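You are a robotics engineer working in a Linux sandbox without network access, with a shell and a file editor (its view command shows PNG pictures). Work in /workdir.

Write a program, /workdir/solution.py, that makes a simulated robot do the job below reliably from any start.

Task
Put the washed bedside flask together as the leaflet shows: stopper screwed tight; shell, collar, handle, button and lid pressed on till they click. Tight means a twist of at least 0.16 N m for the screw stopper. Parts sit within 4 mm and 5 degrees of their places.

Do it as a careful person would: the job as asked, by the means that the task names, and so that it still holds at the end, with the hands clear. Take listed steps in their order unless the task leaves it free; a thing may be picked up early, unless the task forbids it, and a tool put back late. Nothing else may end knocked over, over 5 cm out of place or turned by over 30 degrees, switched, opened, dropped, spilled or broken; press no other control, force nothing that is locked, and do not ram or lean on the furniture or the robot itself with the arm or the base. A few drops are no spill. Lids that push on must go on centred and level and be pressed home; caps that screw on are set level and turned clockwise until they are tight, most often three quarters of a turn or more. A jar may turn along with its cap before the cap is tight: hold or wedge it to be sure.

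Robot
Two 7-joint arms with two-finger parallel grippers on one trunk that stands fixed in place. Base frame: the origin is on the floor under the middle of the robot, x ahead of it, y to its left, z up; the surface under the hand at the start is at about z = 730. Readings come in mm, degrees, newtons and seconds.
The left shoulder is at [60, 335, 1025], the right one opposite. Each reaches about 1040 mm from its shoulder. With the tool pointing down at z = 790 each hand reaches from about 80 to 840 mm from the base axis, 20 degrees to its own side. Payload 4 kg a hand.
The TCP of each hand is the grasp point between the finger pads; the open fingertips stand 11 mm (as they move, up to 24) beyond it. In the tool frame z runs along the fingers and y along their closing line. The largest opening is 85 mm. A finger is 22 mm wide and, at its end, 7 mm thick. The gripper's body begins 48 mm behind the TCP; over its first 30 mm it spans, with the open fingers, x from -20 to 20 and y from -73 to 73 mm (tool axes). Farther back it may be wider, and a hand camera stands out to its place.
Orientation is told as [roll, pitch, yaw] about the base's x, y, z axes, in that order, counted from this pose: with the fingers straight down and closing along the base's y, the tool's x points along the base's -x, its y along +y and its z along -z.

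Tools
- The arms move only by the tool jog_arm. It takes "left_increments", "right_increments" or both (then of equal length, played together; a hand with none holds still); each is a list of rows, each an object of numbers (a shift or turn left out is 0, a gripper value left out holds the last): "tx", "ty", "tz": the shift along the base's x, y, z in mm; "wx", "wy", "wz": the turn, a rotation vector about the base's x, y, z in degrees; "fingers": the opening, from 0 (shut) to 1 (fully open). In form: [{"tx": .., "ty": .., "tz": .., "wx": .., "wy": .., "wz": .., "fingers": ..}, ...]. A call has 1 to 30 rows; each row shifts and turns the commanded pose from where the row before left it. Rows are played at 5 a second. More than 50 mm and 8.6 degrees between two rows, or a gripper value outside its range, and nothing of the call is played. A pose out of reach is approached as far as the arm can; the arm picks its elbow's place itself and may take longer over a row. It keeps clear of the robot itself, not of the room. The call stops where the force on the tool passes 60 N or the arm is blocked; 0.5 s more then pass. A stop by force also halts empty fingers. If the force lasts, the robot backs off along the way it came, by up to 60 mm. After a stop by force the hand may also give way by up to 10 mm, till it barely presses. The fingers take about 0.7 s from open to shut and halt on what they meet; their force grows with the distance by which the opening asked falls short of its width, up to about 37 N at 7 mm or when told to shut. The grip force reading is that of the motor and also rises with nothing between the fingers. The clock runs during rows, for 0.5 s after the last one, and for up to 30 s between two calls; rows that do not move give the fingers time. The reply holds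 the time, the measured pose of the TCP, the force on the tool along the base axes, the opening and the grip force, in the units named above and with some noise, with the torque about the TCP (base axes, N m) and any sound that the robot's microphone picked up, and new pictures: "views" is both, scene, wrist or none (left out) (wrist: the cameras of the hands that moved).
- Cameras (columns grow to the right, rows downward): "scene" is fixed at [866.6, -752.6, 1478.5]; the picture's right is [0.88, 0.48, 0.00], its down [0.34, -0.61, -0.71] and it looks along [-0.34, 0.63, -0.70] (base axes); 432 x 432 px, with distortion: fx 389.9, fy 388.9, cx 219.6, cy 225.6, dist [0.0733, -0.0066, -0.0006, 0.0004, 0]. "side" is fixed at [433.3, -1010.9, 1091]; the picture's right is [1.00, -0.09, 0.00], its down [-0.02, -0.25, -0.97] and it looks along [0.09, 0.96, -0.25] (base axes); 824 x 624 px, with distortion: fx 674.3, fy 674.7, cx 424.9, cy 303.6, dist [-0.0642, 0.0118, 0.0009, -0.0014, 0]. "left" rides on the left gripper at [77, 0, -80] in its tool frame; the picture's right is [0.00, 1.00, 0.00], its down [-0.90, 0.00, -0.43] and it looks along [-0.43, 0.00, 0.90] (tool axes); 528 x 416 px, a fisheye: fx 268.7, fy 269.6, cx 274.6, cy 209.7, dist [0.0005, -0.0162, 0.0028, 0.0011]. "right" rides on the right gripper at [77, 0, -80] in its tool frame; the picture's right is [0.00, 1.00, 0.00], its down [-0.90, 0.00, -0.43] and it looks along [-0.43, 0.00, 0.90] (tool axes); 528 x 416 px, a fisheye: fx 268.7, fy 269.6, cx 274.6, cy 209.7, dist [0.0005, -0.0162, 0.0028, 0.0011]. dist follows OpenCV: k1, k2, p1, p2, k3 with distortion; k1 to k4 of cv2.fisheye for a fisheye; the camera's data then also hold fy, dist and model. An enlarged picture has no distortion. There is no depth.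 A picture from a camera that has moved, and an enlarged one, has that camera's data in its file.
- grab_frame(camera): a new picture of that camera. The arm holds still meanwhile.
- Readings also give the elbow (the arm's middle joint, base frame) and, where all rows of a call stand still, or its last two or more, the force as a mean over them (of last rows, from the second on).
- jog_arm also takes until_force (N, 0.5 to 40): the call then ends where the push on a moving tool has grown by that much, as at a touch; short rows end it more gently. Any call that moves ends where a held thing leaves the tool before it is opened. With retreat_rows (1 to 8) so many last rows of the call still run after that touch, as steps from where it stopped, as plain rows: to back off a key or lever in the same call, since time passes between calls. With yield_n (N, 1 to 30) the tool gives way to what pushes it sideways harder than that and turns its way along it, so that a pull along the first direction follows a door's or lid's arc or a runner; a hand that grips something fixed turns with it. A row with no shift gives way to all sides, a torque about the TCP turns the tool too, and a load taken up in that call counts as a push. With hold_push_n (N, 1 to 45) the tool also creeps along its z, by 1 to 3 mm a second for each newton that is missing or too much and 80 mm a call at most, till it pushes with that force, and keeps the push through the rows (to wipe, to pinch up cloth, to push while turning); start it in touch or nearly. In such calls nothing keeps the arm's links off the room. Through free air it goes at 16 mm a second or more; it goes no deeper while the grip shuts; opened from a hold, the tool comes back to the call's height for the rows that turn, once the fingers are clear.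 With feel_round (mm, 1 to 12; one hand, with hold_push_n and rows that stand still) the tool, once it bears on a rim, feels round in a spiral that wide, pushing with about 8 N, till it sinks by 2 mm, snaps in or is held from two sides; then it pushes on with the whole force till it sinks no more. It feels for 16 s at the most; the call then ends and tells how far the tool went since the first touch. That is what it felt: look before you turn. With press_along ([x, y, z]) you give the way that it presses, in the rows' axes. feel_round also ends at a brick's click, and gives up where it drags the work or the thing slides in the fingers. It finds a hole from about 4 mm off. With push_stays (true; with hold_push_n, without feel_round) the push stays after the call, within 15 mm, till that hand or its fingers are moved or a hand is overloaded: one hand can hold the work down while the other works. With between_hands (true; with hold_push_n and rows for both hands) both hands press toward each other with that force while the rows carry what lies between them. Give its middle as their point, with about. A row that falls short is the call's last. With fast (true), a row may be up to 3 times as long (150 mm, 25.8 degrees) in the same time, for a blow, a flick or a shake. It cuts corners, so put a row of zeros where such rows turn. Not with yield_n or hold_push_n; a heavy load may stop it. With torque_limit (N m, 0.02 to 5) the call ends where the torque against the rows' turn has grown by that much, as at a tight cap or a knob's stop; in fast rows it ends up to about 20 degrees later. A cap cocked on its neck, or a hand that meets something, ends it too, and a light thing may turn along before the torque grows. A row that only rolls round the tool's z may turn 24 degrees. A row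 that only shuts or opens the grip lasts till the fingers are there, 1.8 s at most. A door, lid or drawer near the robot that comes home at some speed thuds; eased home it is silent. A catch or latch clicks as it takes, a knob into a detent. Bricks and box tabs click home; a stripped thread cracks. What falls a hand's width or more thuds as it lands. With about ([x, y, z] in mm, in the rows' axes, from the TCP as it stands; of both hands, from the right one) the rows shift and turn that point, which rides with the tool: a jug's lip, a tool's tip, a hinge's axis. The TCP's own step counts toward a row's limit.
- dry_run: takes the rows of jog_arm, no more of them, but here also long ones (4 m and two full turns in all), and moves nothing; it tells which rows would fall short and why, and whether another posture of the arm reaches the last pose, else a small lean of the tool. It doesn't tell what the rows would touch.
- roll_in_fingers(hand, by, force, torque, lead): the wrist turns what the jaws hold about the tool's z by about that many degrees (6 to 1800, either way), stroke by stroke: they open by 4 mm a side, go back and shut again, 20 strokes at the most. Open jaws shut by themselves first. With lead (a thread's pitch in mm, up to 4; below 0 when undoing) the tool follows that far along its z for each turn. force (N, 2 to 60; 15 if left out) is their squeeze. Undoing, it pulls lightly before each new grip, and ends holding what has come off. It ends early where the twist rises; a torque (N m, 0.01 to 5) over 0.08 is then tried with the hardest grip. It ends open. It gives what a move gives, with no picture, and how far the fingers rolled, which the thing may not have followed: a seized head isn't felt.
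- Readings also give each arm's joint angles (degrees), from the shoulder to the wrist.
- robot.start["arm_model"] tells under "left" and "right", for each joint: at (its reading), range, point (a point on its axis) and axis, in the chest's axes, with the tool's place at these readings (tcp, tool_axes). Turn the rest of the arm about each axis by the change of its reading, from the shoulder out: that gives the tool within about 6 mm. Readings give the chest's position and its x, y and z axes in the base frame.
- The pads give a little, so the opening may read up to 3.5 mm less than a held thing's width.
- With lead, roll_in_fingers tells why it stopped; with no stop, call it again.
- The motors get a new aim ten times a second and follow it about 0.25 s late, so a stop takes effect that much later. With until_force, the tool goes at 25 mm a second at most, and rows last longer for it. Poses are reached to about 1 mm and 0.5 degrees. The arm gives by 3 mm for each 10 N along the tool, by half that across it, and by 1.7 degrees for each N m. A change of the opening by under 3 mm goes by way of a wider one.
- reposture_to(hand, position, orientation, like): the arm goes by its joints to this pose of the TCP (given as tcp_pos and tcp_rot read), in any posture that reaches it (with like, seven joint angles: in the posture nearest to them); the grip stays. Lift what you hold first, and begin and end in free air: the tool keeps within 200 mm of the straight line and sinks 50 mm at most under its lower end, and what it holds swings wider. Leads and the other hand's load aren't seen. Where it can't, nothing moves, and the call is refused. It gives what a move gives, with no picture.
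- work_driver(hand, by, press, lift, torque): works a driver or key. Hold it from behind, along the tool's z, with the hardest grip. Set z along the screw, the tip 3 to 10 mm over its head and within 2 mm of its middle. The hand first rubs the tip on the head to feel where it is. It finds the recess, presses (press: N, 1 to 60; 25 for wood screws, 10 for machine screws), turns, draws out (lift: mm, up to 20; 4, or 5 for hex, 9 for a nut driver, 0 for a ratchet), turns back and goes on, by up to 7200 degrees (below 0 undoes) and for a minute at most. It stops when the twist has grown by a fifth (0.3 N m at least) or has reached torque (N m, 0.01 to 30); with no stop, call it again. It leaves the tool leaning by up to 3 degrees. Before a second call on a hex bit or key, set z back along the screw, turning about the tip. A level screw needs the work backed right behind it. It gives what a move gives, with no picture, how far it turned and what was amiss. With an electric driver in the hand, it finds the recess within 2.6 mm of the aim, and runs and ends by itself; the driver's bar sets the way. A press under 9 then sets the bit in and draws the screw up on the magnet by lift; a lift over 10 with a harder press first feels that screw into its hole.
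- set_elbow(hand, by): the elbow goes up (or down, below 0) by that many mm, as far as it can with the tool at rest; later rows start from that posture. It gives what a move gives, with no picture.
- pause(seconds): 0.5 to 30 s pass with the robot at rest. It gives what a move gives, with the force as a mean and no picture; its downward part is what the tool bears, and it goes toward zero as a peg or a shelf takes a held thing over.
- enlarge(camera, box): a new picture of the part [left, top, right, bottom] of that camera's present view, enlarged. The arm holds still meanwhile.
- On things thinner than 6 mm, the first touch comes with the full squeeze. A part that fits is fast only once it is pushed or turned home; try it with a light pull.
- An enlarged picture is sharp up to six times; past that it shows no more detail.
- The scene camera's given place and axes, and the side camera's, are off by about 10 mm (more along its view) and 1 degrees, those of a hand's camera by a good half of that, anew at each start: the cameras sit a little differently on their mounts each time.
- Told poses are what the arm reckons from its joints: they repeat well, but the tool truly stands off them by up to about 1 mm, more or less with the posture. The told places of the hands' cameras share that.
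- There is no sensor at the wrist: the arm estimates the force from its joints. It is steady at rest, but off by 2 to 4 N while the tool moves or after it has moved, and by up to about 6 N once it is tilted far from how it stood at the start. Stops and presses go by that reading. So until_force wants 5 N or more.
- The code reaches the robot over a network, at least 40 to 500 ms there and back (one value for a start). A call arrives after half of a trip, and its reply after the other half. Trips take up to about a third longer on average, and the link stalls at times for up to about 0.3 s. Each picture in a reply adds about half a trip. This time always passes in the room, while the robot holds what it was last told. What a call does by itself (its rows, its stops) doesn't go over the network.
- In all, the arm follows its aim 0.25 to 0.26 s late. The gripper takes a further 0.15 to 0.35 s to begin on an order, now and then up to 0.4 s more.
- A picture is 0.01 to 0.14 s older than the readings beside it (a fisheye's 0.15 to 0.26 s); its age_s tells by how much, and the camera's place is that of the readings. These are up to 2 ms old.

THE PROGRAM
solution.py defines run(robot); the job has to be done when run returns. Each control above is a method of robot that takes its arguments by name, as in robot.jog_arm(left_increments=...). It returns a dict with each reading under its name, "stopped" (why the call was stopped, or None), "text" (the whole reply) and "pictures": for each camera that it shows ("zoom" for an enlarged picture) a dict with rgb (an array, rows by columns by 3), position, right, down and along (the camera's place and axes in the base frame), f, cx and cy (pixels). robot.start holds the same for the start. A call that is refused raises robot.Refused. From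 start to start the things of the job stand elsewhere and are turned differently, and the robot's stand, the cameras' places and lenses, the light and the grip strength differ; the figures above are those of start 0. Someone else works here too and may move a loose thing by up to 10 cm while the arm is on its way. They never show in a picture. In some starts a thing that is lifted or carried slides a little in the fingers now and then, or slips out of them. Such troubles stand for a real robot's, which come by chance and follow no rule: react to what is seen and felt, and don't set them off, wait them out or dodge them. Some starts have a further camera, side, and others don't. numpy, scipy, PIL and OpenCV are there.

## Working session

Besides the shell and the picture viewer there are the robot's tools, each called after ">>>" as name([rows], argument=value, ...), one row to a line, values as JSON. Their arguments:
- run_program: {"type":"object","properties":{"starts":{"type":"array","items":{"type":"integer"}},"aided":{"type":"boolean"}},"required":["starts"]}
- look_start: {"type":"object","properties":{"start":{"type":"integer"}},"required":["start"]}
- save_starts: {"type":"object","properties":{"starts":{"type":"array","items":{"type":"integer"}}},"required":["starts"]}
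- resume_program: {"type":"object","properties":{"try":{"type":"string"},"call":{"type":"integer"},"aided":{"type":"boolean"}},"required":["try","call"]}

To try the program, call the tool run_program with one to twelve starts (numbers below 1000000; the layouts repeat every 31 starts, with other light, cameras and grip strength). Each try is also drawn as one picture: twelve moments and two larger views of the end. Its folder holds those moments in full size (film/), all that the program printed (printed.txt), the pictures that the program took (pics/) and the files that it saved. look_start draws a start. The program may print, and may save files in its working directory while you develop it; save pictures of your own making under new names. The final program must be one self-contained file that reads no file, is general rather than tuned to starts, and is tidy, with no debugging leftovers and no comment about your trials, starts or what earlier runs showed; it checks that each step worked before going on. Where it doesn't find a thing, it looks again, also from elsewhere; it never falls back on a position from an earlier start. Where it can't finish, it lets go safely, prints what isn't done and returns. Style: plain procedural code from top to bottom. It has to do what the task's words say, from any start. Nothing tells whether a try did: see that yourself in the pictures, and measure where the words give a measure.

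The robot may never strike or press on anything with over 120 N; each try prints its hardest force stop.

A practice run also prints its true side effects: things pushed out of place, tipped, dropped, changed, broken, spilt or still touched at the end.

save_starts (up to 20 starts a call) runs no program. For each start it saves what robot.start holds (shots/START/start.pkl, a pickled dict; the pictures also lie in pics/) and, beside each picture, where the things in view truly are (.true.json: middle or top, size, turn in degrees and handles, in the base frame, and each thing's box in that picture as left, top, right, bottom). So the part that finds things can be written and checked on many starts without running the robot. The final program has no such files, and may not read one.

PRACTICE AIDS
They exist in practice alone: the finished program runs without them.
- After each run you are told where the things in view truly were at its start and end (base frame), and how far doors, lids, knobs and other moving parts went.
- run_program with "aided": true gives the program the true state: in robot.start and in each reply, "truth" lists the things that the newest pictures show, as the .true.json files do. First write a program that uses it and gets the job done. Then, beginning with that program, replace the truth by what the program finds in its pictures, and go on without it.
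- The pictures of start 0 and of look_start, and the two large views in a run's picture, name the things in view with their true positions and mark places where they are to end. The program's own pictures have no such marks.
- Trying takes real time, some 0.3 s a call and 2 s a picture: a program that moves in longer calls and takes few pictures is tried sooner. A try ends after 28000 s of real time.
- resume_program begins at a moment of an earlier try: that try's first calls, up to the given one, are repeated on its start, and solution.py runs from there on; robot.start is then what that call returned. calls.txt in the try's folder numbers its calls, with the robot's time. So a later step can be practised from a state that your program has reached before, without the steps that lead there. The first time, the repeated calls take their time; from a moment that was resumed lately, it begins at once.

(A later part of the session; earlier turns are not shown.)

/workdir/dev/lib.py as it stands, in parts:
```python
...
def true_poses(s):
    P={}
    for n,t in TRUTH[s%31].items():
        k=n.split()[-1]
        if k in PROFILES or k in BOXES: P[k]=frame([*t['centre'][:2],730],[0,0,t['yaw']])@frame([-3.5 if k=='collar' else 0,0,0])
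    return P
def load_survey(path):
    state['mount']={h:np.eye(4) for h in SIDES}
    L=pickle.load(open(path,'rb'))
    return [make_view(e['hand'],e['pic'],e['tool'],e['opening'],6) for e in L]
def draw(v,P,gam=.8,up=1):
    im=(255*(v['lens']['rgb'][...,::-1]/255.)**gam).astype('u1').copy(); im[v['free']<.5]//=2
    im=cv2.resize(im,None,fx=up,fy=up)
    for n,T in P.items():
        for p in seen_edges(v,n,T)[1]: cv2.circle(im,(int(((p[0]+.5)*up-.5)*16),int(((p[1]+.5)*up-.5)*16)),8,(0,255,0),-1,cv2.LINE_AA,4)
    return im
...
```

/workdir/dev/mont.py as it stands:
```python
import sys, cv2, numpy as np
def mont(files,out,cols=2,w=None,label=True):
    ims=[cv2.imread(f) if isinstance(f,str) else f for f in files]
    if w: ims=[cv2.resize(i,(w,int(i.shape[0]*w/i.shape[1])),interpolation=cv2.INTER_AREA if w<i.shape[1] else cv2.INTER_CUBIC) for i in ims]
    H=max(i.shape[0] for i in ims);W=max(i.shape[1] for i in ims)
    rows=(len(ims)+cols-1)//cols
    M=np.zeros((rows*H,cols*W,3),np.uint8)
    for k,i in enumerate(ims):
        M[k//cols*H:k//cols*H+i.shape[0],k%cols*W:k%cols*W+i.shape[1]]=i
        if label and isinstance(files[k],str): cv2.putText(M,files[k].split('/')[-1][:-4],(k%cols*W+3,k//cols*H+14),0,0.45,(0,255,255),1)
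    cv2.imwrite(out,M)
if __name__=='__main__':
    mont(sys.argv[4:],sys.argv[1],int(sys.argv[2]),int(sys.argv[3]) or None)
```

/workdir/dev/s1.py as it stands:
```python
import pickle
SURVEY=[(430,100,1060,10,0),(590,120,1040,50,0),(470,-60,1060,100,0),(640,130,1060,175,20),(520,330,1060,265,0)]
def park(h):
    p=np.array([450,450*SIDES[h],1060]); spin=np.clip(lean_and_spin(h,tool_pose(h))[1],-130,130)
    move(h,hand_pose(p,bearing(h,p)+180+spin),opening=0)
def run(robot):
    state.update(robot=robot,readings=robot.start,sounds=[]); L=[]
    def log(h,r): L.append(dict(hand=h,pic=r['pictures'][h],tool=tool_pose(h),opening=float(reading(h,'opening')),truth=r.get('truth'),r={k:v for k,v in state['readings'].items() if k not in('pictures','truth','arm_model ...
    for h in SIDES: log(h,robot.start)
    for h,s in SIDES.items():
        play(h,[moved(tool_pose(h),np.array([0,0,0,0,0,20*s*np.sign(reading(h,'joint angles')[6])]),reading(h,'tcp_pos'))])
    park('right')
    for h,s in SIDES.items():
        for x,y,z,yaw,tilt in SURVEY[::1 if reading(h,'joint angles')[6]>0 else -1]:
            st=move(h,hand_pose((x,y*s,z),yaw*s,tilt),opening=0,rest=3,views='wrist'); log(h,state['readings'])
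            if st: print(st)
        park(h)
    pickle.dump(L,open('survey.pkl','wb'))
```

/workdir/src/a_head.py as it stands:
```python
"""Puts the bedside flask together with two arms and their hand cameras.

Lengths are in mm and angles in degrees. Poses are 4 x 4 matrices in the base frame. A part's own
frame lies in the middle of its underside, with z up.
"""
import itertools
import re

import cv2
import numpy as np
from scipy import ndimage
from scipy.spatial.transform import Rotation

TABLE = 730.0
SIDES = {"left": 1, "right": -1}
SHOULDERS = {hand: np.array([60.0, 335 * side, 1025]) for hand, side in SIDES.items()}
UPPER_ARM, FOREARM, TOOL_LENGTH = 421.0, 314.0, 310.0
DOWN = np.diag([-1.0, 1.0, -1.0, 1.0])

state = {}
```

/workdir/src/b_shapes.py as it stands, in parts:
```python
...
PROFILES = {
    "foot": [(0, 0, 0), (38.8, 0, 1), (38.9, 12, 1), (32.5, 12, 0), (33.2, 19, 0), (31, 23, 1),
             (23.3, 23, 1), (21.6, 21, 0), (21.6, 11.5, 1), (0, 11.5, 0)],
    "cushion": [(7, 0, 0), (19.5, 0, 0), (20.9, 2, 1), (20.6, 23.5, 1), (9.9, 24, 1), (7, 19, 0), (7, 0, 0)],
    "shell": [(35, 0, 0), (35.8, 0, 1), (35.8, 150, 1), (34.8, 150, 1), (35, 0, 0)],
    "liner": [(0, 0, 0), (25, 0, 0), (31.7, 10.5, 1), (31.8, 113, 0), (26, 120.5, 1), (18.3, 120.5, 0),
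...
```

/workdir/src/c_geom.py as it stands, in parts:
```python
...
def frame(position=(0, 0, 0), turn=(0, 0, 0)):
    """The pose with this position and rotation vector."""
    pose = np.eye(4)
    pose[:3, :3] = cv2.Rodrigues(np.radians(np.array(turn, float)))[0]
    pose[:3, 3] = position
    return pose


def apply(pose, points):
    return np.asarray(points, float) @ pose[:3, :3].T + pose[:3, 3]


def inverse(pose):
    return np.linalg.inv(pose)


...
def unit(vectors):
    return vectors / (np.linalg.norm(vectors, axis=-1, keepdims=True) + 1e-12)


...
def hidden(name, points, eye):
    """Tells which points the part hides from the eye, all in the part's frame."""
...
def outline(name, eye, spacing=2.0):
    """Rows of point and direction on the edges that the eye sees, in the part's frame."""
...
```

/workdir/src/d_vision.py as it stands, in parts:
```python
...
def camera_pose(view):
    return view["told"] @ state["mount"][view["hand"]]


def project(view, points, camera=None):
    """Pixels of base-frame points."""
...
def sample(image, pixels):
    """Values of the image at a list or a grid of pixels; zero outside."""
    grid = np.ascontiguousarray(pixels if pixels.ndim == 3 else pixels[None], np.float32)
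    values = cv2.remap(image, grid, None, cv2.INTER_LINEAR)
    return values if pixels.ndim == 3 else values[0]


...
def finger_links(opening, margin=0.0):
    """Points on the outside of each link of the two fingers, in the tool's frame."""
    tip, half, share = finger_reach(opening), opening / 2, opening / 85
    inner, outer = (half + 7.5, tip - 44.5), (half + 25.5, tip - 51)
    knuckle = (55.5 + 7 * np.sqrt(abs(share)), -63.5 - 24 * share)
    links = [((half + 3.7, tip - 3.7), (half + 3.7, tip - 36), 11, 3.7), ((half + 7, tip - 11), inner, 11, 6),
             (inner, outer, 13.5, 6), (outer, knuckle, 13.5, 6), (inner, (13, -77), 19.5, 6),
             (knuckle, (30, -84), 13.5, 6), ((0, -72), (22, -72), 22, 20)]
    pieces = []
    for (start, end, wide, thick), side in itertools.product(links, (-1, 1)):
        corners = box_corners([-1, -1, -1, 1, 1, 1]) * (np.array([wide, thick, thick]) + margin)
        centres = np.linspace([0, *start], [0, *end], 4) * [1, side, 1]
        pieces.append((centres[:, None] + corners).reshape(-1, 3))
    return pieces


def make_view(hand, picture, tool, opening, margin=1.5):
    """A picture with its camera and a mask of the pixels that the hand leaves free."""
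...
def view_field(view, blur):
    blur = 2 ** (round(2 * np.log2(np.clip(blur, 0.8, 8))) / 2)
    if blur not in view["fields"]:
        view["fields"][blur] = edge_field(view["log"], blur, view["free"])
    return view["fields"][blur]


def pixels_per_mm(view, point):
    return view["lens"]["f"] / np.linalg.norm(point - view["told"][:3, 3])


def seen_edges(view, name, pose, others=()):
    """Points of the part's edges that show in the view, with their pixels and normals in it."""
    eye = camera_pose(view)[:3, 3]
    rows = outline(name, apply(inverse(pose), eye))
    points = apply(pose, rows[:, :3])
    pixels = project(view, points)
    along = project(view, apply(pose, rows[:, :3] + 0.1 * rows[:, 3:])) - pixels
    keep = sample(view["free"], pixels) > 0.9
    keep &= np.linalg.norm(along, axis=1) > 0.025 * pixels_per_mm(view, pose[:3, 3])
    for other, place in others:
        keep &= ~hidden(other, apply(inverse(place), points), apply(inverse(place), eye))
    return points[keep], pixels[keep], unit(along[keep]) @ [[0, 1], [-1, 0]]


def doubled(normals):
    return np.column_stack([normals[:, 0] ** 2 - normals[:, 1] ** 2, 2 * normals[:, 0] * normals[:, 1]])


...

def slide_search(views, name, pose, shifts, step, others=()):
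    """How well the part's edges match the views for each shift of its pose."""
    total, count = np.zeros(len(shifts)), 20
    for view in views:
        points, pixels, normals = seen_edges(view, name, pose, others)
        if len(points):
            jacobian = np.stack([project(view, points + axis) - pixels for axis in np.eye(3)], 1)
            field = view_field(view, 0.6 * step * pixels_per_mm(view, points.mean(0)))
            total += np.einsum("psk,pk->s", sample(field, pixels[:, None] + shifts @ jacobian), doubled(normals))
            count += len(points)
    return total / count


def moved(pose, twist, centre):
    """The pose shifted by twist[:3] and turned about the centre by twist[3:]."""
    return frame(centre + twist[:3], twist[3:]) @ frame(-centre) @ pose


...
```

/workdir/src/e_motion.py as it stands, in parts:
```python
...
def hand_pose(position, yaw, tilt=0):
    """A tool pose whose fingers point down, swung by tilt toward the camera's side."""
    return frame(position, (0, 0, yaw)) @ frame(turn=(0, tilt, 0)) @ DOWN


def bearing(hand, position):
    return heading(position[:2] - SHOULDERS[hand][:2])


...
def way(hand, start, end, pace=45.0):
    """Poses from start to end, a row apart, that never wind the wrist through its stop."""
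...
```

View /workdir/v/a.png

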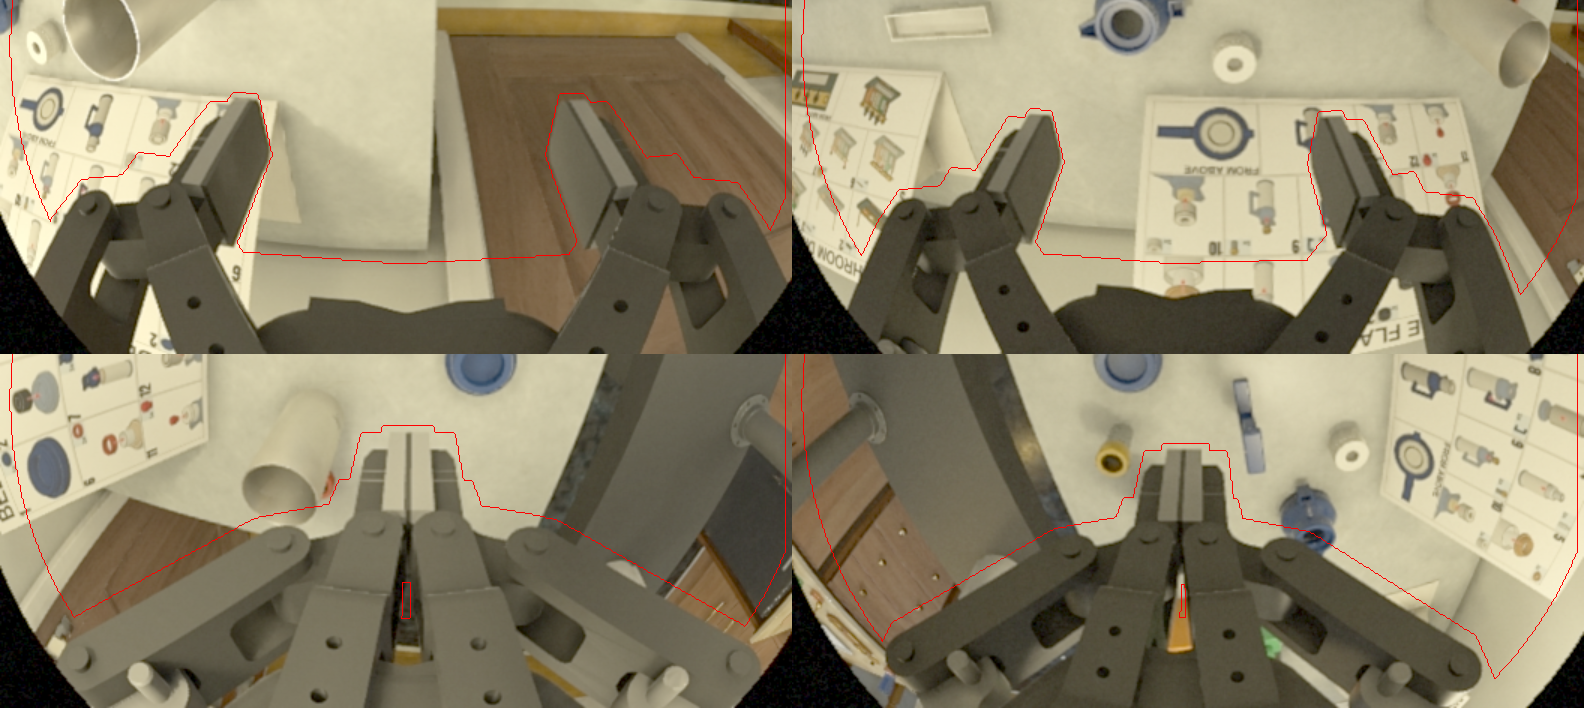

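```bash
cd /workdir && sed -i 's/((0, -72), (22, -72), 22, 20)/((0, -79), (22, -79), 22, 20)/' src/d_vision.py && cat > dev/q3.py <<'EOF'
exec(open('/workdir/dev/lib.py').read())
L=pickle.load(open('runs/014_start29/survey.pkl','rb')); state['mount']={h:np.eye(4) for h in SIDES}
e=L[4]; v=make_view('left',e['pic'],e['tool'],0,1); M=inverse(e['tool'])@v['told']
fr=cv2.erode(v['free'],np.ones((15,15)))
G=np.array([(x,y,780) for x in range(250,951,35) for y in range(-350,481,35) if np.hypot(x-60,abs(y)-335)<920],float)
def vis(p,spin):
    T=hand_pose(p[:3],bearing('left',p[:3])+180+spin,p[3]); W=T[:3,3]-310*T[:3,2]; d=W-SHOULDERS['left']
    if np.linalg.norm(d)>705 or np.hypot(*d[:2])<380 or p[0]>650 or .707*(p[0]+p[1])>620 or not 1050<=p[2]<=1130 or not 0<=p[3]<=20 or p[1]<-80: return None
    C=T@M; return sample(fr,project(v,G,C))*np.clip(520/np.linalg.norm(G-C[:3,3],axis=1),0,1)**2
SP=[-145,-95,-35,25,95]; rng=np.random.default_rng(0); out=[]
for rep in range(6):
    P=np.array([[480,150,1080,0.]]*5); S=[vis(p,s) for p,s in zip(P,SP)]; f=lambda S:-np.exp(-1.2*sum(S)).mean()
    for it in range(6000):
        i=it%5; q=P[i]+rng.normal(size=4)*[60,60,20,6]*rng.choice([.3,1,2]); q[3]=np.clip(q[3],0,20); q[2]=min(q[2],1130); s=vis(q,SP[i])
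        if s is not None and f(S[:i]+[s]+S[i+1:])>f(S): S[i]=s;P[i]=q
    out.append((f(S),P,np.bincount(sum((s>0).astype(int) for s in S))))
for o in sorted(out,key=lambda o:-o[0])[:2]: print(o[0],o[1].round().tolist(),o[2])
EOF
python dev/q3.py
```

```text
-0.031210244545849947 [[510.0, 32.0, 1118.0, 8.0], [580.0, 63.0, 1089.0, 20.0], [487.0, -30.0, 1120.0, 18.0], [590.0, 57.0, 1092.0, 20.0], [609.0, 220.0, 1120.0, 5.0]] [  0   0  15 268 215   1]
-0.03204527547451681 [[478.0, 37.0, 1130.0, 3.0], [534.0, -1.0, 1088.0, 20.0], [575.0, 97.0, 1086.0, 20.0], [594.0, 42.0, 1091.0, 20.0], [484.0, 158.0, 1113.0, 18.0]] [  0   0   7 290 189  13]
```

```bash
cd /workdir && python - <<'EOF'
s=open('dev/s1.py').read()
s=s.replace(s.split('\n')[1],"SURVEY=[(460,60,1120,-145,0),(600,140,1090,-95,20),(480,-30,1110,-35,15),(620,120,1090,25,20),(560,330,1110,90,0)]")
s=s.replace("for x,y,z,yaw,tilt in","for x,y,z,spin,tilt in").replace("hand_pose((x,y*s,z),yaw*s,tilt)","hand_pose((x,y*s,z),bearing(h,np.array([x,y*s]))+180+spin*s,tilt)")
open('dev/s1.py','w').write(s)
EOF
cat src/a_head.py src/b_shapes.py src/c_geom.py src/d_vision.py src/e_motion.py dev/s1.py > solution.py
```

```text
(no output)
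```

>>> run_program(starts=[29,20,8,25,28,9,2,5,14,12], aided=true)

```text
start 29: the program ran to its end; ended at 42 s after 15 calls; force stops 0; side effects: none; picture: runs/015_start29/film.png
truly, at the start (base frame, mm): flask foot middle [384.0, 3.0, 741.0], turned -153.0 degrees; rubber cushion middle [427.0, 254.0, 742.0], turned 176.0 degrees; glass liner middle [387.0, -184.0, 811.0], turned -94.0 degrees; cork spacer middle [457.0, 170.0, 740.0], turned 158.0 degrees; neck seal middle [547.0, 198.0, 737.0], turned 103.0 degrees; tea strainer middle [352.0, -90.0, 764.0], turned 87.0 degrees; steel shell middle [557.0, 107.0, 805.0], turned -81.0 degrees; spout collar middle [571.0, -255.0, 762.0], turned 96.0 degrees; flask handle middle [503.0, -68.0, 788.0], turned -90.0 degrees; screw stopper middle [626.0, -154.0, 747.0], turned -100.0 degrees; pour button middle [376.0, 196.0, 741.0], turned 91.0 degrees; steel lid middle [327.0, -335.0, 753.0], turned 50.0 degrees; shampoo bottle middle [490.0, -455.0, 794.0], turned -85.0 degrees; leaflet middle [786.0, -46.0, 863.0], turned -92.0 degrees; shower gel bottle middle [360.0, -450.0, 794.0], turned -87.0 degrees; drip dish middle [585.0, -515.0, 739.0], turned -88.0 degrees
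truly, at the end (base frame, mm): flask foot middle [384.0, 3.0, 741.0], turned -153.0 degrees; rubber cushion middle [427.0, 254.0, 742.0], turned 176.0 degrees; glass liner middle [387.0, -184.0, 811.0], turned -94.0 degrees; cork spacer middle [457.0, 170.0, 740.0], turned 158.0 degrees; neck seal middle [547.0, 198.0, 737.0], turned 103.0 degrees; tea strainer middle [352.0, -90.0, 764.0], turned 87.0 degrees; steel shell middle [557.0, 107.0, 805.0], turned -81.0 degrees; spout collar middle [571.0, -255.0, 762.0], turned 96.0 degrees; flask handle middle [503.0, -68.0, 788.0], turned -90.0 degrees; screw stopper middle [626.0, -154.0, 747.0], turned -100.0 degrees; pour button middle [376.0, 196.0, 741.0], turned 91.0 degrees; steel lid middle [327.0, -335.0, 753.0], turned 50.0 degrees; shampoo bottle middle [490.0, -455.0, 794.0], turned -85.0 degrees; shower gel bottle middle [360.0, -450.0, 794.0], turned -87.0 degrees; conditioner bottle middle [365.0, -540.0, 794.0], turned -96.0 degrees; drip dish middle [585.0, -515.0, 739.0], turned -88.0 degrees

start 20: the program ran to its end; ended at 41 s after 15 calls; force stops 0; side effects: none; picture: runs/015_start20/film.png
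truly, at the start (base frame, mm): flask foot middle [497.0, 271.0, 741.0], turned 49.0 degrees; rubber cushion middle [652.0, -119.0, 742.0], turned -94.0 degrees; glass liner middle [590.0, 199.0, 811.0], turned -92.0 degrees; cork spacer middle [731.0, 161.0, 740.0], turned -61.0 degrees; neck seal middle [457.0, -12.0, 737.0], turned -176.0 degrees; tea strainer middle [704.0, -59.0, 764.0], turned -40.0 degrees; steel shell middle [448.0, 134.0, 805.0], turned -145.0 degrees; spout collar middle [586.0, 36.0, 762.0], turned -38.0 degrees; flask handle middle [786.0, -104.0, 788.0], turned -180.0 degrees; screw stopper middle [551.0, -71.0, 747.0], turned -155.0 degrees; pour button middle [828.0, 33.0, 741.0], turned 160.0 degrees; steel lid middle [851.0, -218.0, 753.0], turned 142.0 degrees; door lever middle [644.0, 801.0, 1021.0], turned to -0.0 degrees (shut 0.0, open 40.0)
truly, at the end (base frame, mm): flask foot middle [497.0, 271.0, 741.0], turned 49.0 degrees; rubber cushion middle [652.0, -119.0, 742.0], turned -94.0 degrees; glass liner middle [590.0, 199.0, 811.0], turned -92.0 degrees; cork spacer middle [731.0, 161.0, 740.0], turned -61.0 degrees; neck seal middle [457.0, -12.0, 737.0], turned -176.0 degrees; tea strainer middle [704.0, -59.0, 764.0], turned -40.0 degrees; steel shell middle [448.0, 134.0, 805.0], turned -145.0 degrees; spout collar middle [586.0, 36.0, 762.0], turned -38.0 degrees; flask handle middle [786.0, -104.0, 788.0], turned -180.0 degrees; screw stopper middle [551.0, -71.0, 747.0], turned -155.0 degrees; pour button middle [828.0, 33.0, 741.0], turned 160.0 degrees; steel lid middle [851.0, -218.0, 753.0], turned 142.0 degrees; door lever middle [644.0, 801.0, 1021.0], turned to -0.0 degrees (shut 0.0, open 40.0)
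truly, parts that move: door lever turns from 0 (shut) to 40 (open) degrees: -0 at the start, -0 to -0 on the way, -0 at the end; room light switch rocker turns from -7 (shut) to 7 (open) degrees: 7 at the start, 7 to 7 on the way, 7 at the end

start 8: the program ran to its end; ended at 41 s after 15 calls; force stops 0; side effects: none; picture: runs/015_start8/film.png
truly, at the start (base frame, mm): flask foot middle [709.0, -146.0, 741.0], turned 95.0 degrees; rubber cushion middle [323.0, 2.0, 742.0], turned -21.0 degrees; glass liner middle [405.0, 118.0, 811.0], turned 55.0 degrees; cork spacer middle [484.0, -155.0, 740.0], turned 126.0 degrees; neck seal middle [509.0, 76.0, 737.0], turned -28.0 degrees; tea strainer middle [799.0, -432.0, 764.0], turned 21.0 degrees; steel shell middle [539.0, -26.0, 805.0], turned 148.0 degrees; spout collar middle [858.0, -319.0, 762.0], turned 159.0 degrees; flask handle middle [629.0, -313.0, 788.0], turned 56.0 degrees; screw stopper middle [606.0, -179.0, 747.0], turned -42.0 degrees; pour button middle [683.0, -243.0, 741.0], turned 72.0 degrees; steel lid middle [729.0, -355.0, 753.0], turned 115.0 degrees; leaflet middle [822.0, 167.0, 863.0], turned -41.0 degrees; room light switch rocker middle [838.0, 343.0, 1243.0], turned to 7.0 degrees (shut -7.0, open 7.0); shower gel bottle middle [856.0, -488.0, 794.0], turned -42.0 degrees
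truly, at the end (base frame, mm): flask foot middle [709.0, -146.0, 741.0], turned 95.0 degrees; rubber cushion middle [323.0, 2.0, 742.0], turned -21.0 degrees; glass liner middle [405.0, 118.0, 811.0], turned 55.0 degrees; cork spacer middle [484.0, -155.0, 740.0], turned 126.0 degrees; neck seal middle [509.0, 76.0, 737.0], turned -28.0 degrees; tea strainer middle [799.0, -432.0, 764.0], turned 21.0 degrees; steel shell middle [539.0, -26.0, 805.0], turned 148.0 degrees; spout collar middle [858.0, -319.0, 762.0], turned 159.0 degrees; flask handle middle [629.0, -313.0, 788.0], turned 56.0 degrees; screw stopper middle [606.0, -179.0, 747.0], turned -42.0 degrees; pour button middle [683.0, -243.0, 741.0], turned 72.0 degrees; steel lid middle [729.0, -355.0, 753.0], turned 115.0 degrees; door lever middle [609.0, 625.0, 1021.0], turned to -0.0 degrees (shut 0.0, open 40.0); door middle [404.0, 829.0, 999.0], turned to 0.0 degrees (shut 0.0, open 100.0); room light switch rocker middle [838.0, 343.0, 1243.0], turned to 7.0 degrees (shut -7.0, open 7.0)
truly, parts that move: room light switch rocker turns from -7 (shut) to 7 (open) degrees: 7 at the start, 7 to 7 on the way, 7 at the end; door lever turns from 0 (shut) to 40 (open) degrees: -0 at the start, -0 to -0 on the way, -0 at the end; door turns from 0 (shut) to 100 (open) degrees: 0 at the start, 0 to 0 on the way, 0 at the end

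start 25: the program ran to its end; ended at 41 s after 15 calls; force stops 0; side effects: none; picture: runs/015_start25/film.png
truly, at the start (base frame, mm): flask foot middle [583.0, -303.0, 741.0], turned 11.0 degrees; rubber cushion middle [407.0, 181.0, 742.0], turned 129.0 degrees; glass liner middle [557.0, 219.0, 811.0], turned -139.0 degrees; cork spacer middle [382.0, 271.0, 740.0], turned 26.0 degrees; neck seal middle [628.0, 50.0, 737.0], turned -57.0 degrees; tea strainer middle [642.0, -109.0, 764.0], turned -176.0 degrees; steel shell middle [648.0, 331.0, 805.0], turned 78.0 degrees; spout collar middle [541.0, -52.0, 762.0], turned 158.0 degrees; flask handle middle [463.0, -188.0, 788.0], turned -172.0 degrees; screw stopper middle [505.0, 90.0, 747.0], turned -114.0 degrees; pour button middle [436.0, -336.0, 741.0], turned 70.0 degrees; steel lid middle [379.0, -27.0, 753.0], turned -41.0 degrees; shampoo bottle middle [540.0, -405.0, 794.0], turned -85.0 degrees; shower gel bottle middle [410.0, -400.0, 794.0], turned -87.0 degrees; conditioner bottle middle [415.0, -490.0, 794.0], turned -96.0 degrees; drip dish middle [635.0, -465.0, 739.0], turned -88.0 degrees
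truly, at the end (base frame, mm): flask foot middle [583.0, -303.0, 741.0], turned 11.0 degrees; rubber cushion middle [407.0, 181.0, 742.0], turned 129.0 degrees; glass liner middle [557.0, 219.0, 811.0], turned -139.0 degrees; cork spacer middle [382.0, 271.0, 740.0], turned 26.0 degrees; neck seal middle [628.0, 50.0, 737.0], turned -57.0 degrees; tea strainer middle [642.0, -109.0, 764.0], turned -176.0 degrees; steel shell middle [648.0, 331.0, 805.0], turned 78.0 degrees; spout collar middle [541.0, -52.0, 762.0], turned 158.0 degrees; flask handle middle [463.0, -188.0, 788.0], turned -172.0 degrees; screw stopper middle [505.0, 90.0, 747.0], turned -114.0 degrees; pour button middle [436.0, -336.0, 741.0], turned 70.0 degrees; steel lid middle [379.0, -27.0, 753.0], turned -41.0 degrees; conditioner bottle middle [415.0, -490.0, 794.0], turned -96.0 degrees; shower gel bottle middle [410.0, -400.0, 794.0], turned -87.0 degrees; shampoo bottle middle [540.0, -405.0, 794.0], turned -85.0 degrees; drip dish middle [635.0, -465.0, 739.0], turned -88.0 degrees

start 28: the program ran to its end; ended at 40 s after 15 calls; force stops 0; side effects: none; picture: runs/015_start28/film.png
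truly, at the start (base frame, mm): flask foot middle [528.0, -158.0, 741.0], turned 128.0 degrees; rubber cushion middle [416.0, 55.0, 742.0], turned 138.0 degrees; glass liner middle [545.0, 21.0, 811.0], turned -169.0 degrees; cork spacer middle [654.0, -77.0, 740.0], turned -48.0 degrees; neck seal middle [380.0, -7.0, 737.0], turned -111.0 degrees; tea strainer middle [727.0, -427.0, 764.0], turned -104.0 degrees; steel shell middle [579.0, 204.0, 805.0], turned 173.0 degrees; spout collar middle [790.0, -171.0, 762.0], turned 127.0 degrees; flask handle middle [884.0, -369.0, 788.0], turned -10.0 degrees; screw stopper middle [614.0, -221.0, 747.0], turned -127.0 degrees; pour button middle [420.0, -73.0, 741.0], turned 72.0 degrees; steel lid middle [668.0, -288.0, 753.0], turned 123.0 degrees; room light switch rocker middle [838.0, 343.0, 1243.0], turned to 7.0 degrees (shut -7.0, open 7.0); shower gel bottle middle [856.0, -488.0, 794.0], turned -42.0 degrees
truly, at the end (base frame, mm): flask foot middle [528.0, -158.0, 741.0], turned 128.0 degrees; rubber cushion middle [416.0, 55.0, 742.0], turned 138.0 degrees; glass liner middle [545.0, 21.0, 811.0], turned -169.0 degrees; cork spacer middle [654.0, -77.0, 740.0], turned -48.0 degrees; neck seal middle [380.0, -7.0, 737.0], turned -111.0 degrees; tea strainer middle [727.0, -427.0, 764.0], turned -104.0 degrees; steel shell middle [579.0, 204.0, 805.0], turned 173.0 degrees; spout collar middle [790.0, -171.0, 762.0], turned 127.0 degrees; flask handle middle [884.0, -369.0, 788.0], turned -10.0 degrees; screw stopper middle [614.0, -221.0, 747.0], turned -127.0 degrees; pour button middle [420.0, -73.0, 741.0], turned 72.0 degrees; steel lid middle [668.0, -288.0, 753.0], turned 123.0 degrees; door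 lever middle [609.0, 625.0, 1021.0], turned to -0.0 degrees (shut 0.0, open 40.0); door middle [404.0, 829.0, 999.0], turned to 0.0 degrees (shut 0.0, open 100.0); room light switch rocker middle [838.0, 343.0, 1243.0], turned to 7.0 degrees (shut -7.0, open 7.0)
truly, parts that move: room light switch rocker turns from -7 (shut) to 7 (open) degrees: 7 at the start, 7 to 7 on the way, 7 at the end; door lever turns from 0 (shut) to 40 (open) degrees: -0 at the start, -0 to -0 on the way, -0 at the end; door turns from 0 (shut) to 100 (open) degrees: 0 at the start, 0 to 0 on the way, 0 at the end

start 9: the program ran to its end; ended at 41 s after 15 calls; force stops 0; side effects: none; picture: runs/015_start9/film.png
truly, at the start (base frame, mm): flask foot middle [454.0, -88.0, 741.0], turned -122.0 degrees; rubber cushion middle [488.0, -232.0, 742.0], turned -47.0 degrees; glass liner middle [516.0, 76.0, 811.0], turned 106.0 degrees; cork spacer middle [328.0, -2.0, 740.0], turned 111.0 degrees; neck seal middle [433.0, 11.0, 737.0], turned 7.0 degrees; tea strainer middle [378.0, 130.0, 764.0], turned 12.0 degrees; steel shell middle [648.0, 169.0, 805.0], turned 45.0 degrees; spout collar middle [619.0, -210.0, 762.0], turned 108.0 degrees; flask handle middle [420.0, -426.0, 788.0], turned 21.0 degrees; screw stopper middle [326.0, -218.0, 747.0], turned 97.0 degrees; pour button middle [529.0, -309.0, 741.0], turned -157.0 degrees; steel lid middle [345.0, -314.0, 753.0], turned 177.0 degrees; shampoo bottle middle [540.0, -505.0, 794.0], turned -85.0 degrees; shower gel bottle middle [410.0, -500.0, 794.0], turned -87.0 degrees; conditioner bottle middle [415.0, -590.0, 794.0], turned -96.0 degrees; drip dish middle [635.0, -565.0, 739.0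], turned -88.0 degrees
truly, at the end (base frame, mm): flask foot middle [454.0, -88.0, 741.0], turned -122.0 degrees; rubber cushion middle [488.0, -232.0, 742.0], turned -47.0 degrees; glass liner middle [516.0, 76.0, 811.0], turned 106.0 degrees; cork spacer middle [328.0, -2.0, 740.0], turned 111.0 degrees; neck seal middle [433.0, 11.0, 737.0], turned 7.0 degrees; tea strainer middle [378.0, 130.0, 764.0], turned 12.0 degrees; steel shell middle [648.0, 169.0, 805.0], turned 45.0 degrees; spout collar middle [619.0, -210.0, 762.0], turned 108.0 degrees; flask handle middle [420.0, -426.0, 788.0], turned 21.0 degrees; screw stopper middle [326.0, -218.0, 747.0], turned 97.0 degrees; pour button middle [529.0, -309.0, 741.0], turned -157.0 degrees; steel lid middle [345.0, -314.0, 753.0], turned 177.0 degrees; shower gel bottle middle [410.0, -500.0, 794.0], turned -87.0 degrees; shampoo bottle middle [540.0, -505.0, 794.0], turned -85.0 degrees; conditioner bottle middle [415.0, -590.0, 794.0], turned -96.0 degrees; drip dish middle [635.0, -565.0, 739.0], turned -88.0 degrees

start 2: the program ran to its end; ended at 41 s after 15 calls; force stops 0; side effects: none; picture: runs/015_start2/film.png
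truly, at the start (base frame, mm): flask foot middle [672.0, 104.0, 741.0], turned -106.0 degrees; rubber cushion middle [519.0, 279.0, 742.0], turned -172.0 degrees; glass liner middle [629.0, -80.0, 811.0], turned 25.0 degrees; cork spacer middle [518.0, -23.0, 740.0], turned 6.0 degrees; neck seal middle [371.0, 124.0, 737.0], turned 63.0 degrees; tea strainer middle [910.0, 0.0, 764.0], turned -152.0 degrees; steel shell middle [441.0, 186.0, 805.0], turned -126.0 degrees; spout collar middle [773.0, -36.0, 762.0], turned 36.0 degrees; flask handle middle [864.0, -158.0, 788.0], turned -18.0 degrees; screw stopper middle [609.0, -253.0, 747.0], turned 8.0 degrees; pour button middle [596.0, 14.0, 741.0], turned -85.0 degrees; steel lid middle [676.0, -184.0, 753.0], turned 26.0 degrees; leaflet middle [807.0, 282.0, 863.0], turned -41.0 degrees; room light switch rocker middle [838.0, 485.0, 1243.0], turned to 7.0 degrees (shut -7.0, open 7.0)
truly, at the end (base frame, mm): flask foot middle [672.0, 104.0, 741.0], turned -106.0 degrees; rubber cushion middle [519.0, 279.0, 742.0], turned -172.0 degrees; glass liner middle [629.0, -80.0, 811.0], turned 25.0 degrees; cork spacer middle [518.0, -23.0, 740.0], turned 6.0 degrees; neck seal middle [371.0, 124.0, 737.0], turned 63.0 degrees; tea strainer middle [910.0, 0.0, 764.0], turned -152.0 degrees; steel shell middle [441.0, 186.0, 805.0], turned -126.0 degrees; spout collar middle [773.0, -36.0, 762.0], turned 36.0 degrees; flask handle middle [864.0, -158.0, 788.0], turned -18.0 degrees; screw stopper middle [609.0, -253.0, 747.0], turned 8.0 degrees; pour button middle [596.0, 14.0, 741.0], turned -85.0 degrees; steel lid middle [676.0, -184.0, 753.0], turned 26.0 degrees; door lever middle [609.0, 766.0,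 1021.0], turned to -0.0 degrees (shut 0.0, open 40.0); room light switch rocker middle [838.0, 485.0, 1243.0], turned to 7.0 degrees (shut -7.0, open 7.0)
truly, parts that move: room light switch rocker turns from -7 (shut) to 7 (open) degrees: 7 at the start, 7 to 7 on the way, 7 at the end; door lever turns from 0 (shut) to 40 (open) degrees: -0 at the start, -0 to -0 on the way, -0 at the end

start 5: the program ran to its end; ended at 48 s after 15 calls; force stops 0; side effects: none; picture: runs/015_start5/film.png
truly, at the start (base frame, mm): flask foot middle [615.0, 46.0, 741.0], turned 125.0 degrees; rubber cushion middle [809.0, -183.0, 742.0], turned 116.0 degrees; glass liner middle [823.0, -26.0, 811.0], turned 93.0 degrees; cork spacer middle [694.0, -20.0, 740.0], turned 134.0 degrees; neck seal middle [461.0, -52.0, 737.0], turned -130.0 degrees; tea strainer middle [716.0, -158.0, 764.0], turned 92.0 degrees; steel shell middle [586.0, 170.0, 805.0], turned 28.0 degrees; spout collar middle [732.0, 98.0, 762.0], turned 46.0 degrees; flask handle middle [591.0, -125.0, 788.0], turned -66.0 degrees; screw stopper middle [664.0, -232.0, 747.0], turned -12.0 degrees; pour button middle [652.0, -87.0, 741.0], turned -50.0 degrees; steel lid middle [805.0, -302.0, 753.0], turned 59.0 degrees; leaflet middle [893.0, 182.0, 863.0], turned -42.0 degrees
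truly, at the end (base frame, mm): flask foot middle [615.0, 46.0, 741.0], turned 125.0 degrees; rubber cushion middle [809.0, -183.0, 742.0], turned 116.0 degrees; glass liner middle [823.0, -26.0, 811.0], turned 93.0 degrees; cork spacer middle [694.0, -20.0, 740.0], turned 134.0 degrees; neck seal middle [461.0, -52.0, 737.0], turned -130.0 degrees; tea strainer middle [716.0, -158.0, 764.0], turned 92.0 degrees; steel shell middle [586.0, 170.0, 805.0], turned 28.0 degrees; spout collar middle [732.0, 98.0, 762.0], turned 46.0 degrees; flask handle middle [591.0, -125.0, 788.0], turned -66.0 degrees; screw stopper middle [664.0, -232.0, 747.0], turned -12.0 degrees; pour button middle [652.0, -87.0, 741.0], turned -50.0 degrees; steel lid middle [805.0, -302.0, 753.0], turned 59.0 degrees; door lever middle [679.0, 695.0, 1021.0], turned to -0.0 degrees (shut 0.0, open 40.0)
truly, parts that move: room light switch rocker turns from -7 (shut) to 7 (open) degrees: 7 at the start, 7 to 7 on the way, 7 at the end; door lever turns from 0 (shut) to 40 (open) degrees: -0 at the start, -0 to -0 on the way, -0 at the end

start 14: the program ran to its end; ended at 42 s after 15 calls; force stops 0; side effects: none; picture: runs/015_start14/film.png
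truly, at the start (base frame, mm): flask foot middle [505.0, -50.0, 741.0], turned -90.0 degrees; rubber cushion middle [429.0, -44.0, 742.0], turned 89.0 degrees; glass liner middle [641.0, 95.0, 811.0], turned -10.0 degrees; cork spacer middle [531.0, 141.0, 740.0], turned 174.0 degrees; neck seal middle [423.0, 133.0, 737.0], turned -170.0 degrees; tea strainer middle [558.0, 60.0, 764.0], turned 128.0 degrees; steel shell middle [602.0, -187.0, 805.0], turned -42.0 degrees; spout collar middle [629.0, -43.0, 762.0], turned -93.0 degrees; flask handle middle [354.0, -40.0, 788.0], turned 162.0 degrees; screw stopper middle [342.0, 53.0, 747.0], turned 12.0 degrees; pour button middle [442.0, -213.0, 741.0], turned -7.0 degrees; steel lid middle [406.0, -304.0, 753.0], turned 16.0 degrees; shampoo bottle middle [540.0, -505.0, 794.0], turned -85.0 degrees; shower gel bottle middle [410.0, -500.0, 794.0], turned -87.0 degrees; leaflet middle [845.0, 18.0, 863.0], turned -97.0 degrees
truly, at the end (base frame, mm): flask foot middle [505.0, -50.0, 741.0], turned -90.0 degrees; rubber cushion middle [429.0, -44.0, 742.0], turned 89.0 degrees; glass liner middle [641.0, 95.0, 811.0], turned -10.0 degrees; cork spacer middle [531.0, 141.0, 740.0], turned 174.0 degrees; neck seal middle [423.0, 133.0, 737.0], turned -170.0 degrees; tea strainer middle [558.0, 60.0, 764.0], turned 128.0 degrees; steel shell middle [602.0, -187.0, 805.0], turned -42.0 degrees; spout collar middle [629.0, -43.0, 762.0], turned -93.0 degrees; flask handle middle [354.0, -40.0, 788.0], turned 162.0 degrees; screw stopper middle [342.0, 53.0, 747.0], turned 12.0 degrees; pour button middle [442.0, -213.0, 741.0], turned -7.0 degrees; steel lid middle [406.0, -304.0, 753.0], turned 16.0 degrees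; shower gel bottle middle [410.0, -500.0, 794.0], turned -87.0 degrees; shampoo bottle middle [540.0, -505.0, 794.0], turned -85.0 degrees; conditioner bottle middle [415.0, -590.0, 794.0], turned -96.0 degrees; drip dish middle [635.0, -565.0, 739.0], turned -88.0 degrees

start 12: the program ran to its end; ended at 42 s after 15 calls; force stops 0; side effects: none; picture: runs/015_start12/film.png
truly, at the start (base frame, mm): flask foot middle [519.0, 62.0, 741.0], turned 158.0 degrees; rubber cushion middle [746.0, -263.0, 742.0], turned 153.0 degrees; glass liner middle [484.0, 206.0, 811.0], turned -163.0 degrees; cork spacer middle [654.0, -124.0, 740.0], turned -34.0 degrees; neck seal middle [411.0, 29.0, 737.0], turned 1.0 degrees; tea strainer middle [603.0, -184.0, 764.0], turned -124.0 degrees; steel shell middle [598.0, -31.0, 805.0], turned 48.0 degrees; spout collar middle [757.0, -46.0, 762.0], turned 145.0 degrees; flask handle middle [945.0, -158.0, 788.0], turned 43.0 degrees; screw stopper middle [661.0, -317.0, 747.0], turned -176.0 degrees; pour button middle [531.0, -180.0, 741.0], turned -13.0 degrees; steel lid middle [828.0, -335.0, 753.0], turned -70.0 degrees; leaflet middle [884.0, 146.0, 863.0], turned -46.0 degrees
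truly, at the end (base frame, mm): flask foot middle [519.0, 62.0, 741.0], turned 158.0 degrees; rubber cushion middle [746.0, -263.0, 742.0], turned 153.0 degrees; glass liner middle [484.0, 206.0, 811.0], turned -163.0 degrees; cork spacer middle [654.0, -124.0, 740.0], turned -34.0 degrees; neck seal middle [411.0, 29.0, 737.0], turned 1.0 degrees; tea strainer middle [603.0, -184.0, 764.0], turned -124.0 degrees; steel shell middle [598.0, -31.0, 805.0], turned 48.0 degrees; spout collar middle [757.0, -46.0, 762.0], turned 145.0 degrees; flask handle middle [945.0, -158.0, 788.0], turned 43.0 degrees; screw stopper middle [661.0, -317.0, 747.0], turned -176.0 degrees; pour button middle [531.0, -180.0, 741.0], turned -13.0 degrees; steel lid middle [828.0, -335.0, 753.0], turned -70.0 degrees
```

```bash
cd /workdir; cat runs/015*/printed.txt | head
```

```text
(no output)
```

```bash
cd /workdir
python - <<'EOF'
s=open('src/d_vision.py').read()
a=s.index('def seen_edges'); b=s.index('def doubled')
s=s[:a]+'''def seen_edges(view, name, pose, others=(), masked=True):
    """Points of the part's edges that show in the view, with their pixels and normals in it."""
    eye = camera_pose(view)[:3, 3]
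    rows = outline(name, apply(inverse(pose), eye))
    points = apply(pose, rows[:, :3])
    pixels = project(view, points)
    along = project(view, apply(pose, rows[:, :3] + 0.1 * rows[:, 3:])) - pixels
    keep = np.linalg.norm(along, axis=1) > 0.025 * pixels_per_mm(view, pose[:3, 3])
    if masked:
        keep &= sample(view["free"], pixels) > 0.9
    for other, place in others:
        keep &= ~hidden(other, apply(inverse(place), points), apply(inverse(place), eye))
    return points[keep], pixels[keep], unit(along[keep]) @ [[0, 1], [-1, 0]]


'''+s[b:]
a=s.index('def slide_search'); b=s.index('def moved')
s=s[:a]+'''def level_grid(reach, step):
    ticks = np.arange(-reach, reach + step / 2, step)
    return np.array(list(itertools.product(ticks, ticks, [0.0])))


def edge_match(view, name, pose, shifts, step, others=(), most=150):
    """For each shift of the pose: how well the part's edges match the view, and their share in sight."""
    points, pixels, normals = seen_edges(view, name, pose, others, masked=False)
    if len(points) < 8:
        return np.zeros((2, len(shifts)))
    chosen = np.unique(np.linspace(0, len(points) - 1, most).astype(int))
    points, middle = points[chosen], points.mean(0)
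    centres = project(view, middle + shifts)
    spokes = [project(view, points + axis) - project(view, middle + axis) for axis in np.eye(4, 3)]
    slopes = np.stack([spoke - spokes[3] for spoke in spokes[:3]], 1).astype(np.float32)
    grid = shifts.astype(np.float32) @ slopes + centres.astype(np.float32) + spokes[3][:, None].astype(np.float32)
    field = sample(view_field(view, 0.6 * step * pixels_per_mm(view, middle)), grid)
    match = (field @ doubled(normals[chosen])[:, :, None].astype(np.float32)).mean(0)[:, 0]
    return np.stack([match, sample(view["free"], grid[::4]).mean(0)])


def slide_search(views, name, pose, shifts, step, others=()):
    """The best of the shifted poses, and its score."""
    match, in_sight = sum(edge_match(view, name, pose, shifts, step, others) for view in views)
    score = match / (in_sight + 0.3)
    return frame(shifts[score.argmax()]) @ pose, score.max()


'''+s[b:]
open('src/d_vision.py','w').write(s)
EOF
cat > src/f_survey.py <<'EOF'

# ---------------------------------------------------------------- finding things on the table

def table_match(view, name, rest):
    """Maps of edge match and share in sight over the table, for a part that rests in this way."""
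    tile = level_grid((TILE - STEP) / 2, STEP)
    size = TILE // STEP
    maps = np.zeros((2, TILES[0] * size, TILES[1] * size), np.float32)
    for i, j in np.ndindex(*TILES):
        pose = frame(CORNER + [(i + 0.5) * TILE, (j + 0.5) * TILE, 0]) @ rest
        if sample(view["free"], project(view, pose[:3, 3] + tile[::37])).any():
            maps[:, i * size:(i + 1) * size, j * size:(j + 1) * size] = edge_match(
                view, name, pose, tile, STEP, most=60).reshape(2, size, size)
    return maps


def likely_places(views, name, rest, slack=0, count=4):
    """The best matching poses on the table; slack is how far the views may disagree."""
    match, in_sight = sum(ndimage.maximum_filter(table_match(view, name, rest), 2 * (slack // STEP) + 1, axes=(1, 2))
                          for view in views)
    score = match / (in_sight + 1.0)
    peaks = np.argwhere((score == ndimage.maximum_filter(score, 11)) & (score > 0))
    peaks = peaks[np.argsort(-score[tuple(peaks.T)])[:count]]
    return [(score[i, j], frame(CORNER + [(i + 0.5) * STEP, (j + 0.5) * STEP, 0]) @ rest) for i, j in peaks]

EOF
python - <<'EOF'
s=open('/workdir/src/a_head.py').read()
s=s.replace("\nstate = {}","""
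# The stretch of table that is searched: its corner, and its tiles with their side and search step.
CORNER, TILES, TILE, STEP = np.array([130.0, -680.0, TABLE]), (6, 8), 160, 4

state = {}""")
open('/workdir/src/a_head.py','w').write(s)
EOF
cat > dev/q4.py <<'EOF'
exec(open('/workdir/dev/lib.py').read())
for s in map(int,sys.argv[1:]):
    V=load_survey(f'runs/015_start{s}/survey.pkl'); P=true_poses(s); t=time.time(); out=[]
    for n in PROFILES:
        c=likely_places(V,n,np.eye(4),8)
        out.append(n[:3]+' '+' '.join(f"{q*100:.0f}"+('*' if np.linalg.norm(T[:3,3]-P[n][:3,3])<18 else '') for q,T in c[:3]))
    print(s,round(time.time()-t),' | '.join(out))
EOF
python dev/q4.py 29 8 25 & python dev/q4.py 20 5 12; wait
```

```text
20 14 foo 39* 28 27 | cus 48* 37 35 | she 26* 18 16 | lin 21* 17 16 | spa 39* 30 28 | sea 41 40* 35 | col 29* 15 14 | str 33* 29 27 | sto 39* 35 34 | but 37 37* 34 | lid 32 28 26
5 14 foo 43* 25 24 | cus 45* 43 32 | she 23* 18 18 | lin 20* 19 18 | spa 39* 35 27 | sea 46* 39 35 | col 28* 19 15 | str 35* 25 22 | sto 35 33 32* | but 43* 33 33 | lid 33 30 28
12 14 foo 44* 26 22 | cus 46* 42 36 | she 22* 19 18 | lin 22* 20 17 | spa 33 31* 29 | sea 47* 41 33 | col 27* 20 13 | str 36* 27 26 | sto 37 35* 33 | but 48* 48* 35 | lid 34 31 26
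29 14 foo 43* 27 26 | cus 45* 37 33 | she 31* 18 18 | lin 23* 23* 21 | spa 37* 33 27 | sea 43 39 36* | col 29* 20 14 | str 36* 36* 22 | sto 40* 32 31 | but 41* 41* 33 | lid 30 29 27
8 14 foo 33* 26 19 | cus 38 37* 28 | she 24* 22 18 | lin 22* 19 18 | spa 33* 28 28 | sea 42* 31 30 | col 25* 15 14 | str 30* 25 23 | sto 35 32 27 | but 33* 27 27 | lid 28 25 24
25 14 foo 43* 30 28 | cus 49* 49* 49* | she 27* 18 17 | lin 25* 22 20 | spa 39* 35 33 | sea 50* 42 42 | col 28* 20 18 | str 32* 27 27 | sto 42* 42* 41 | but 46* 36 35 | lid 34 32 30
```

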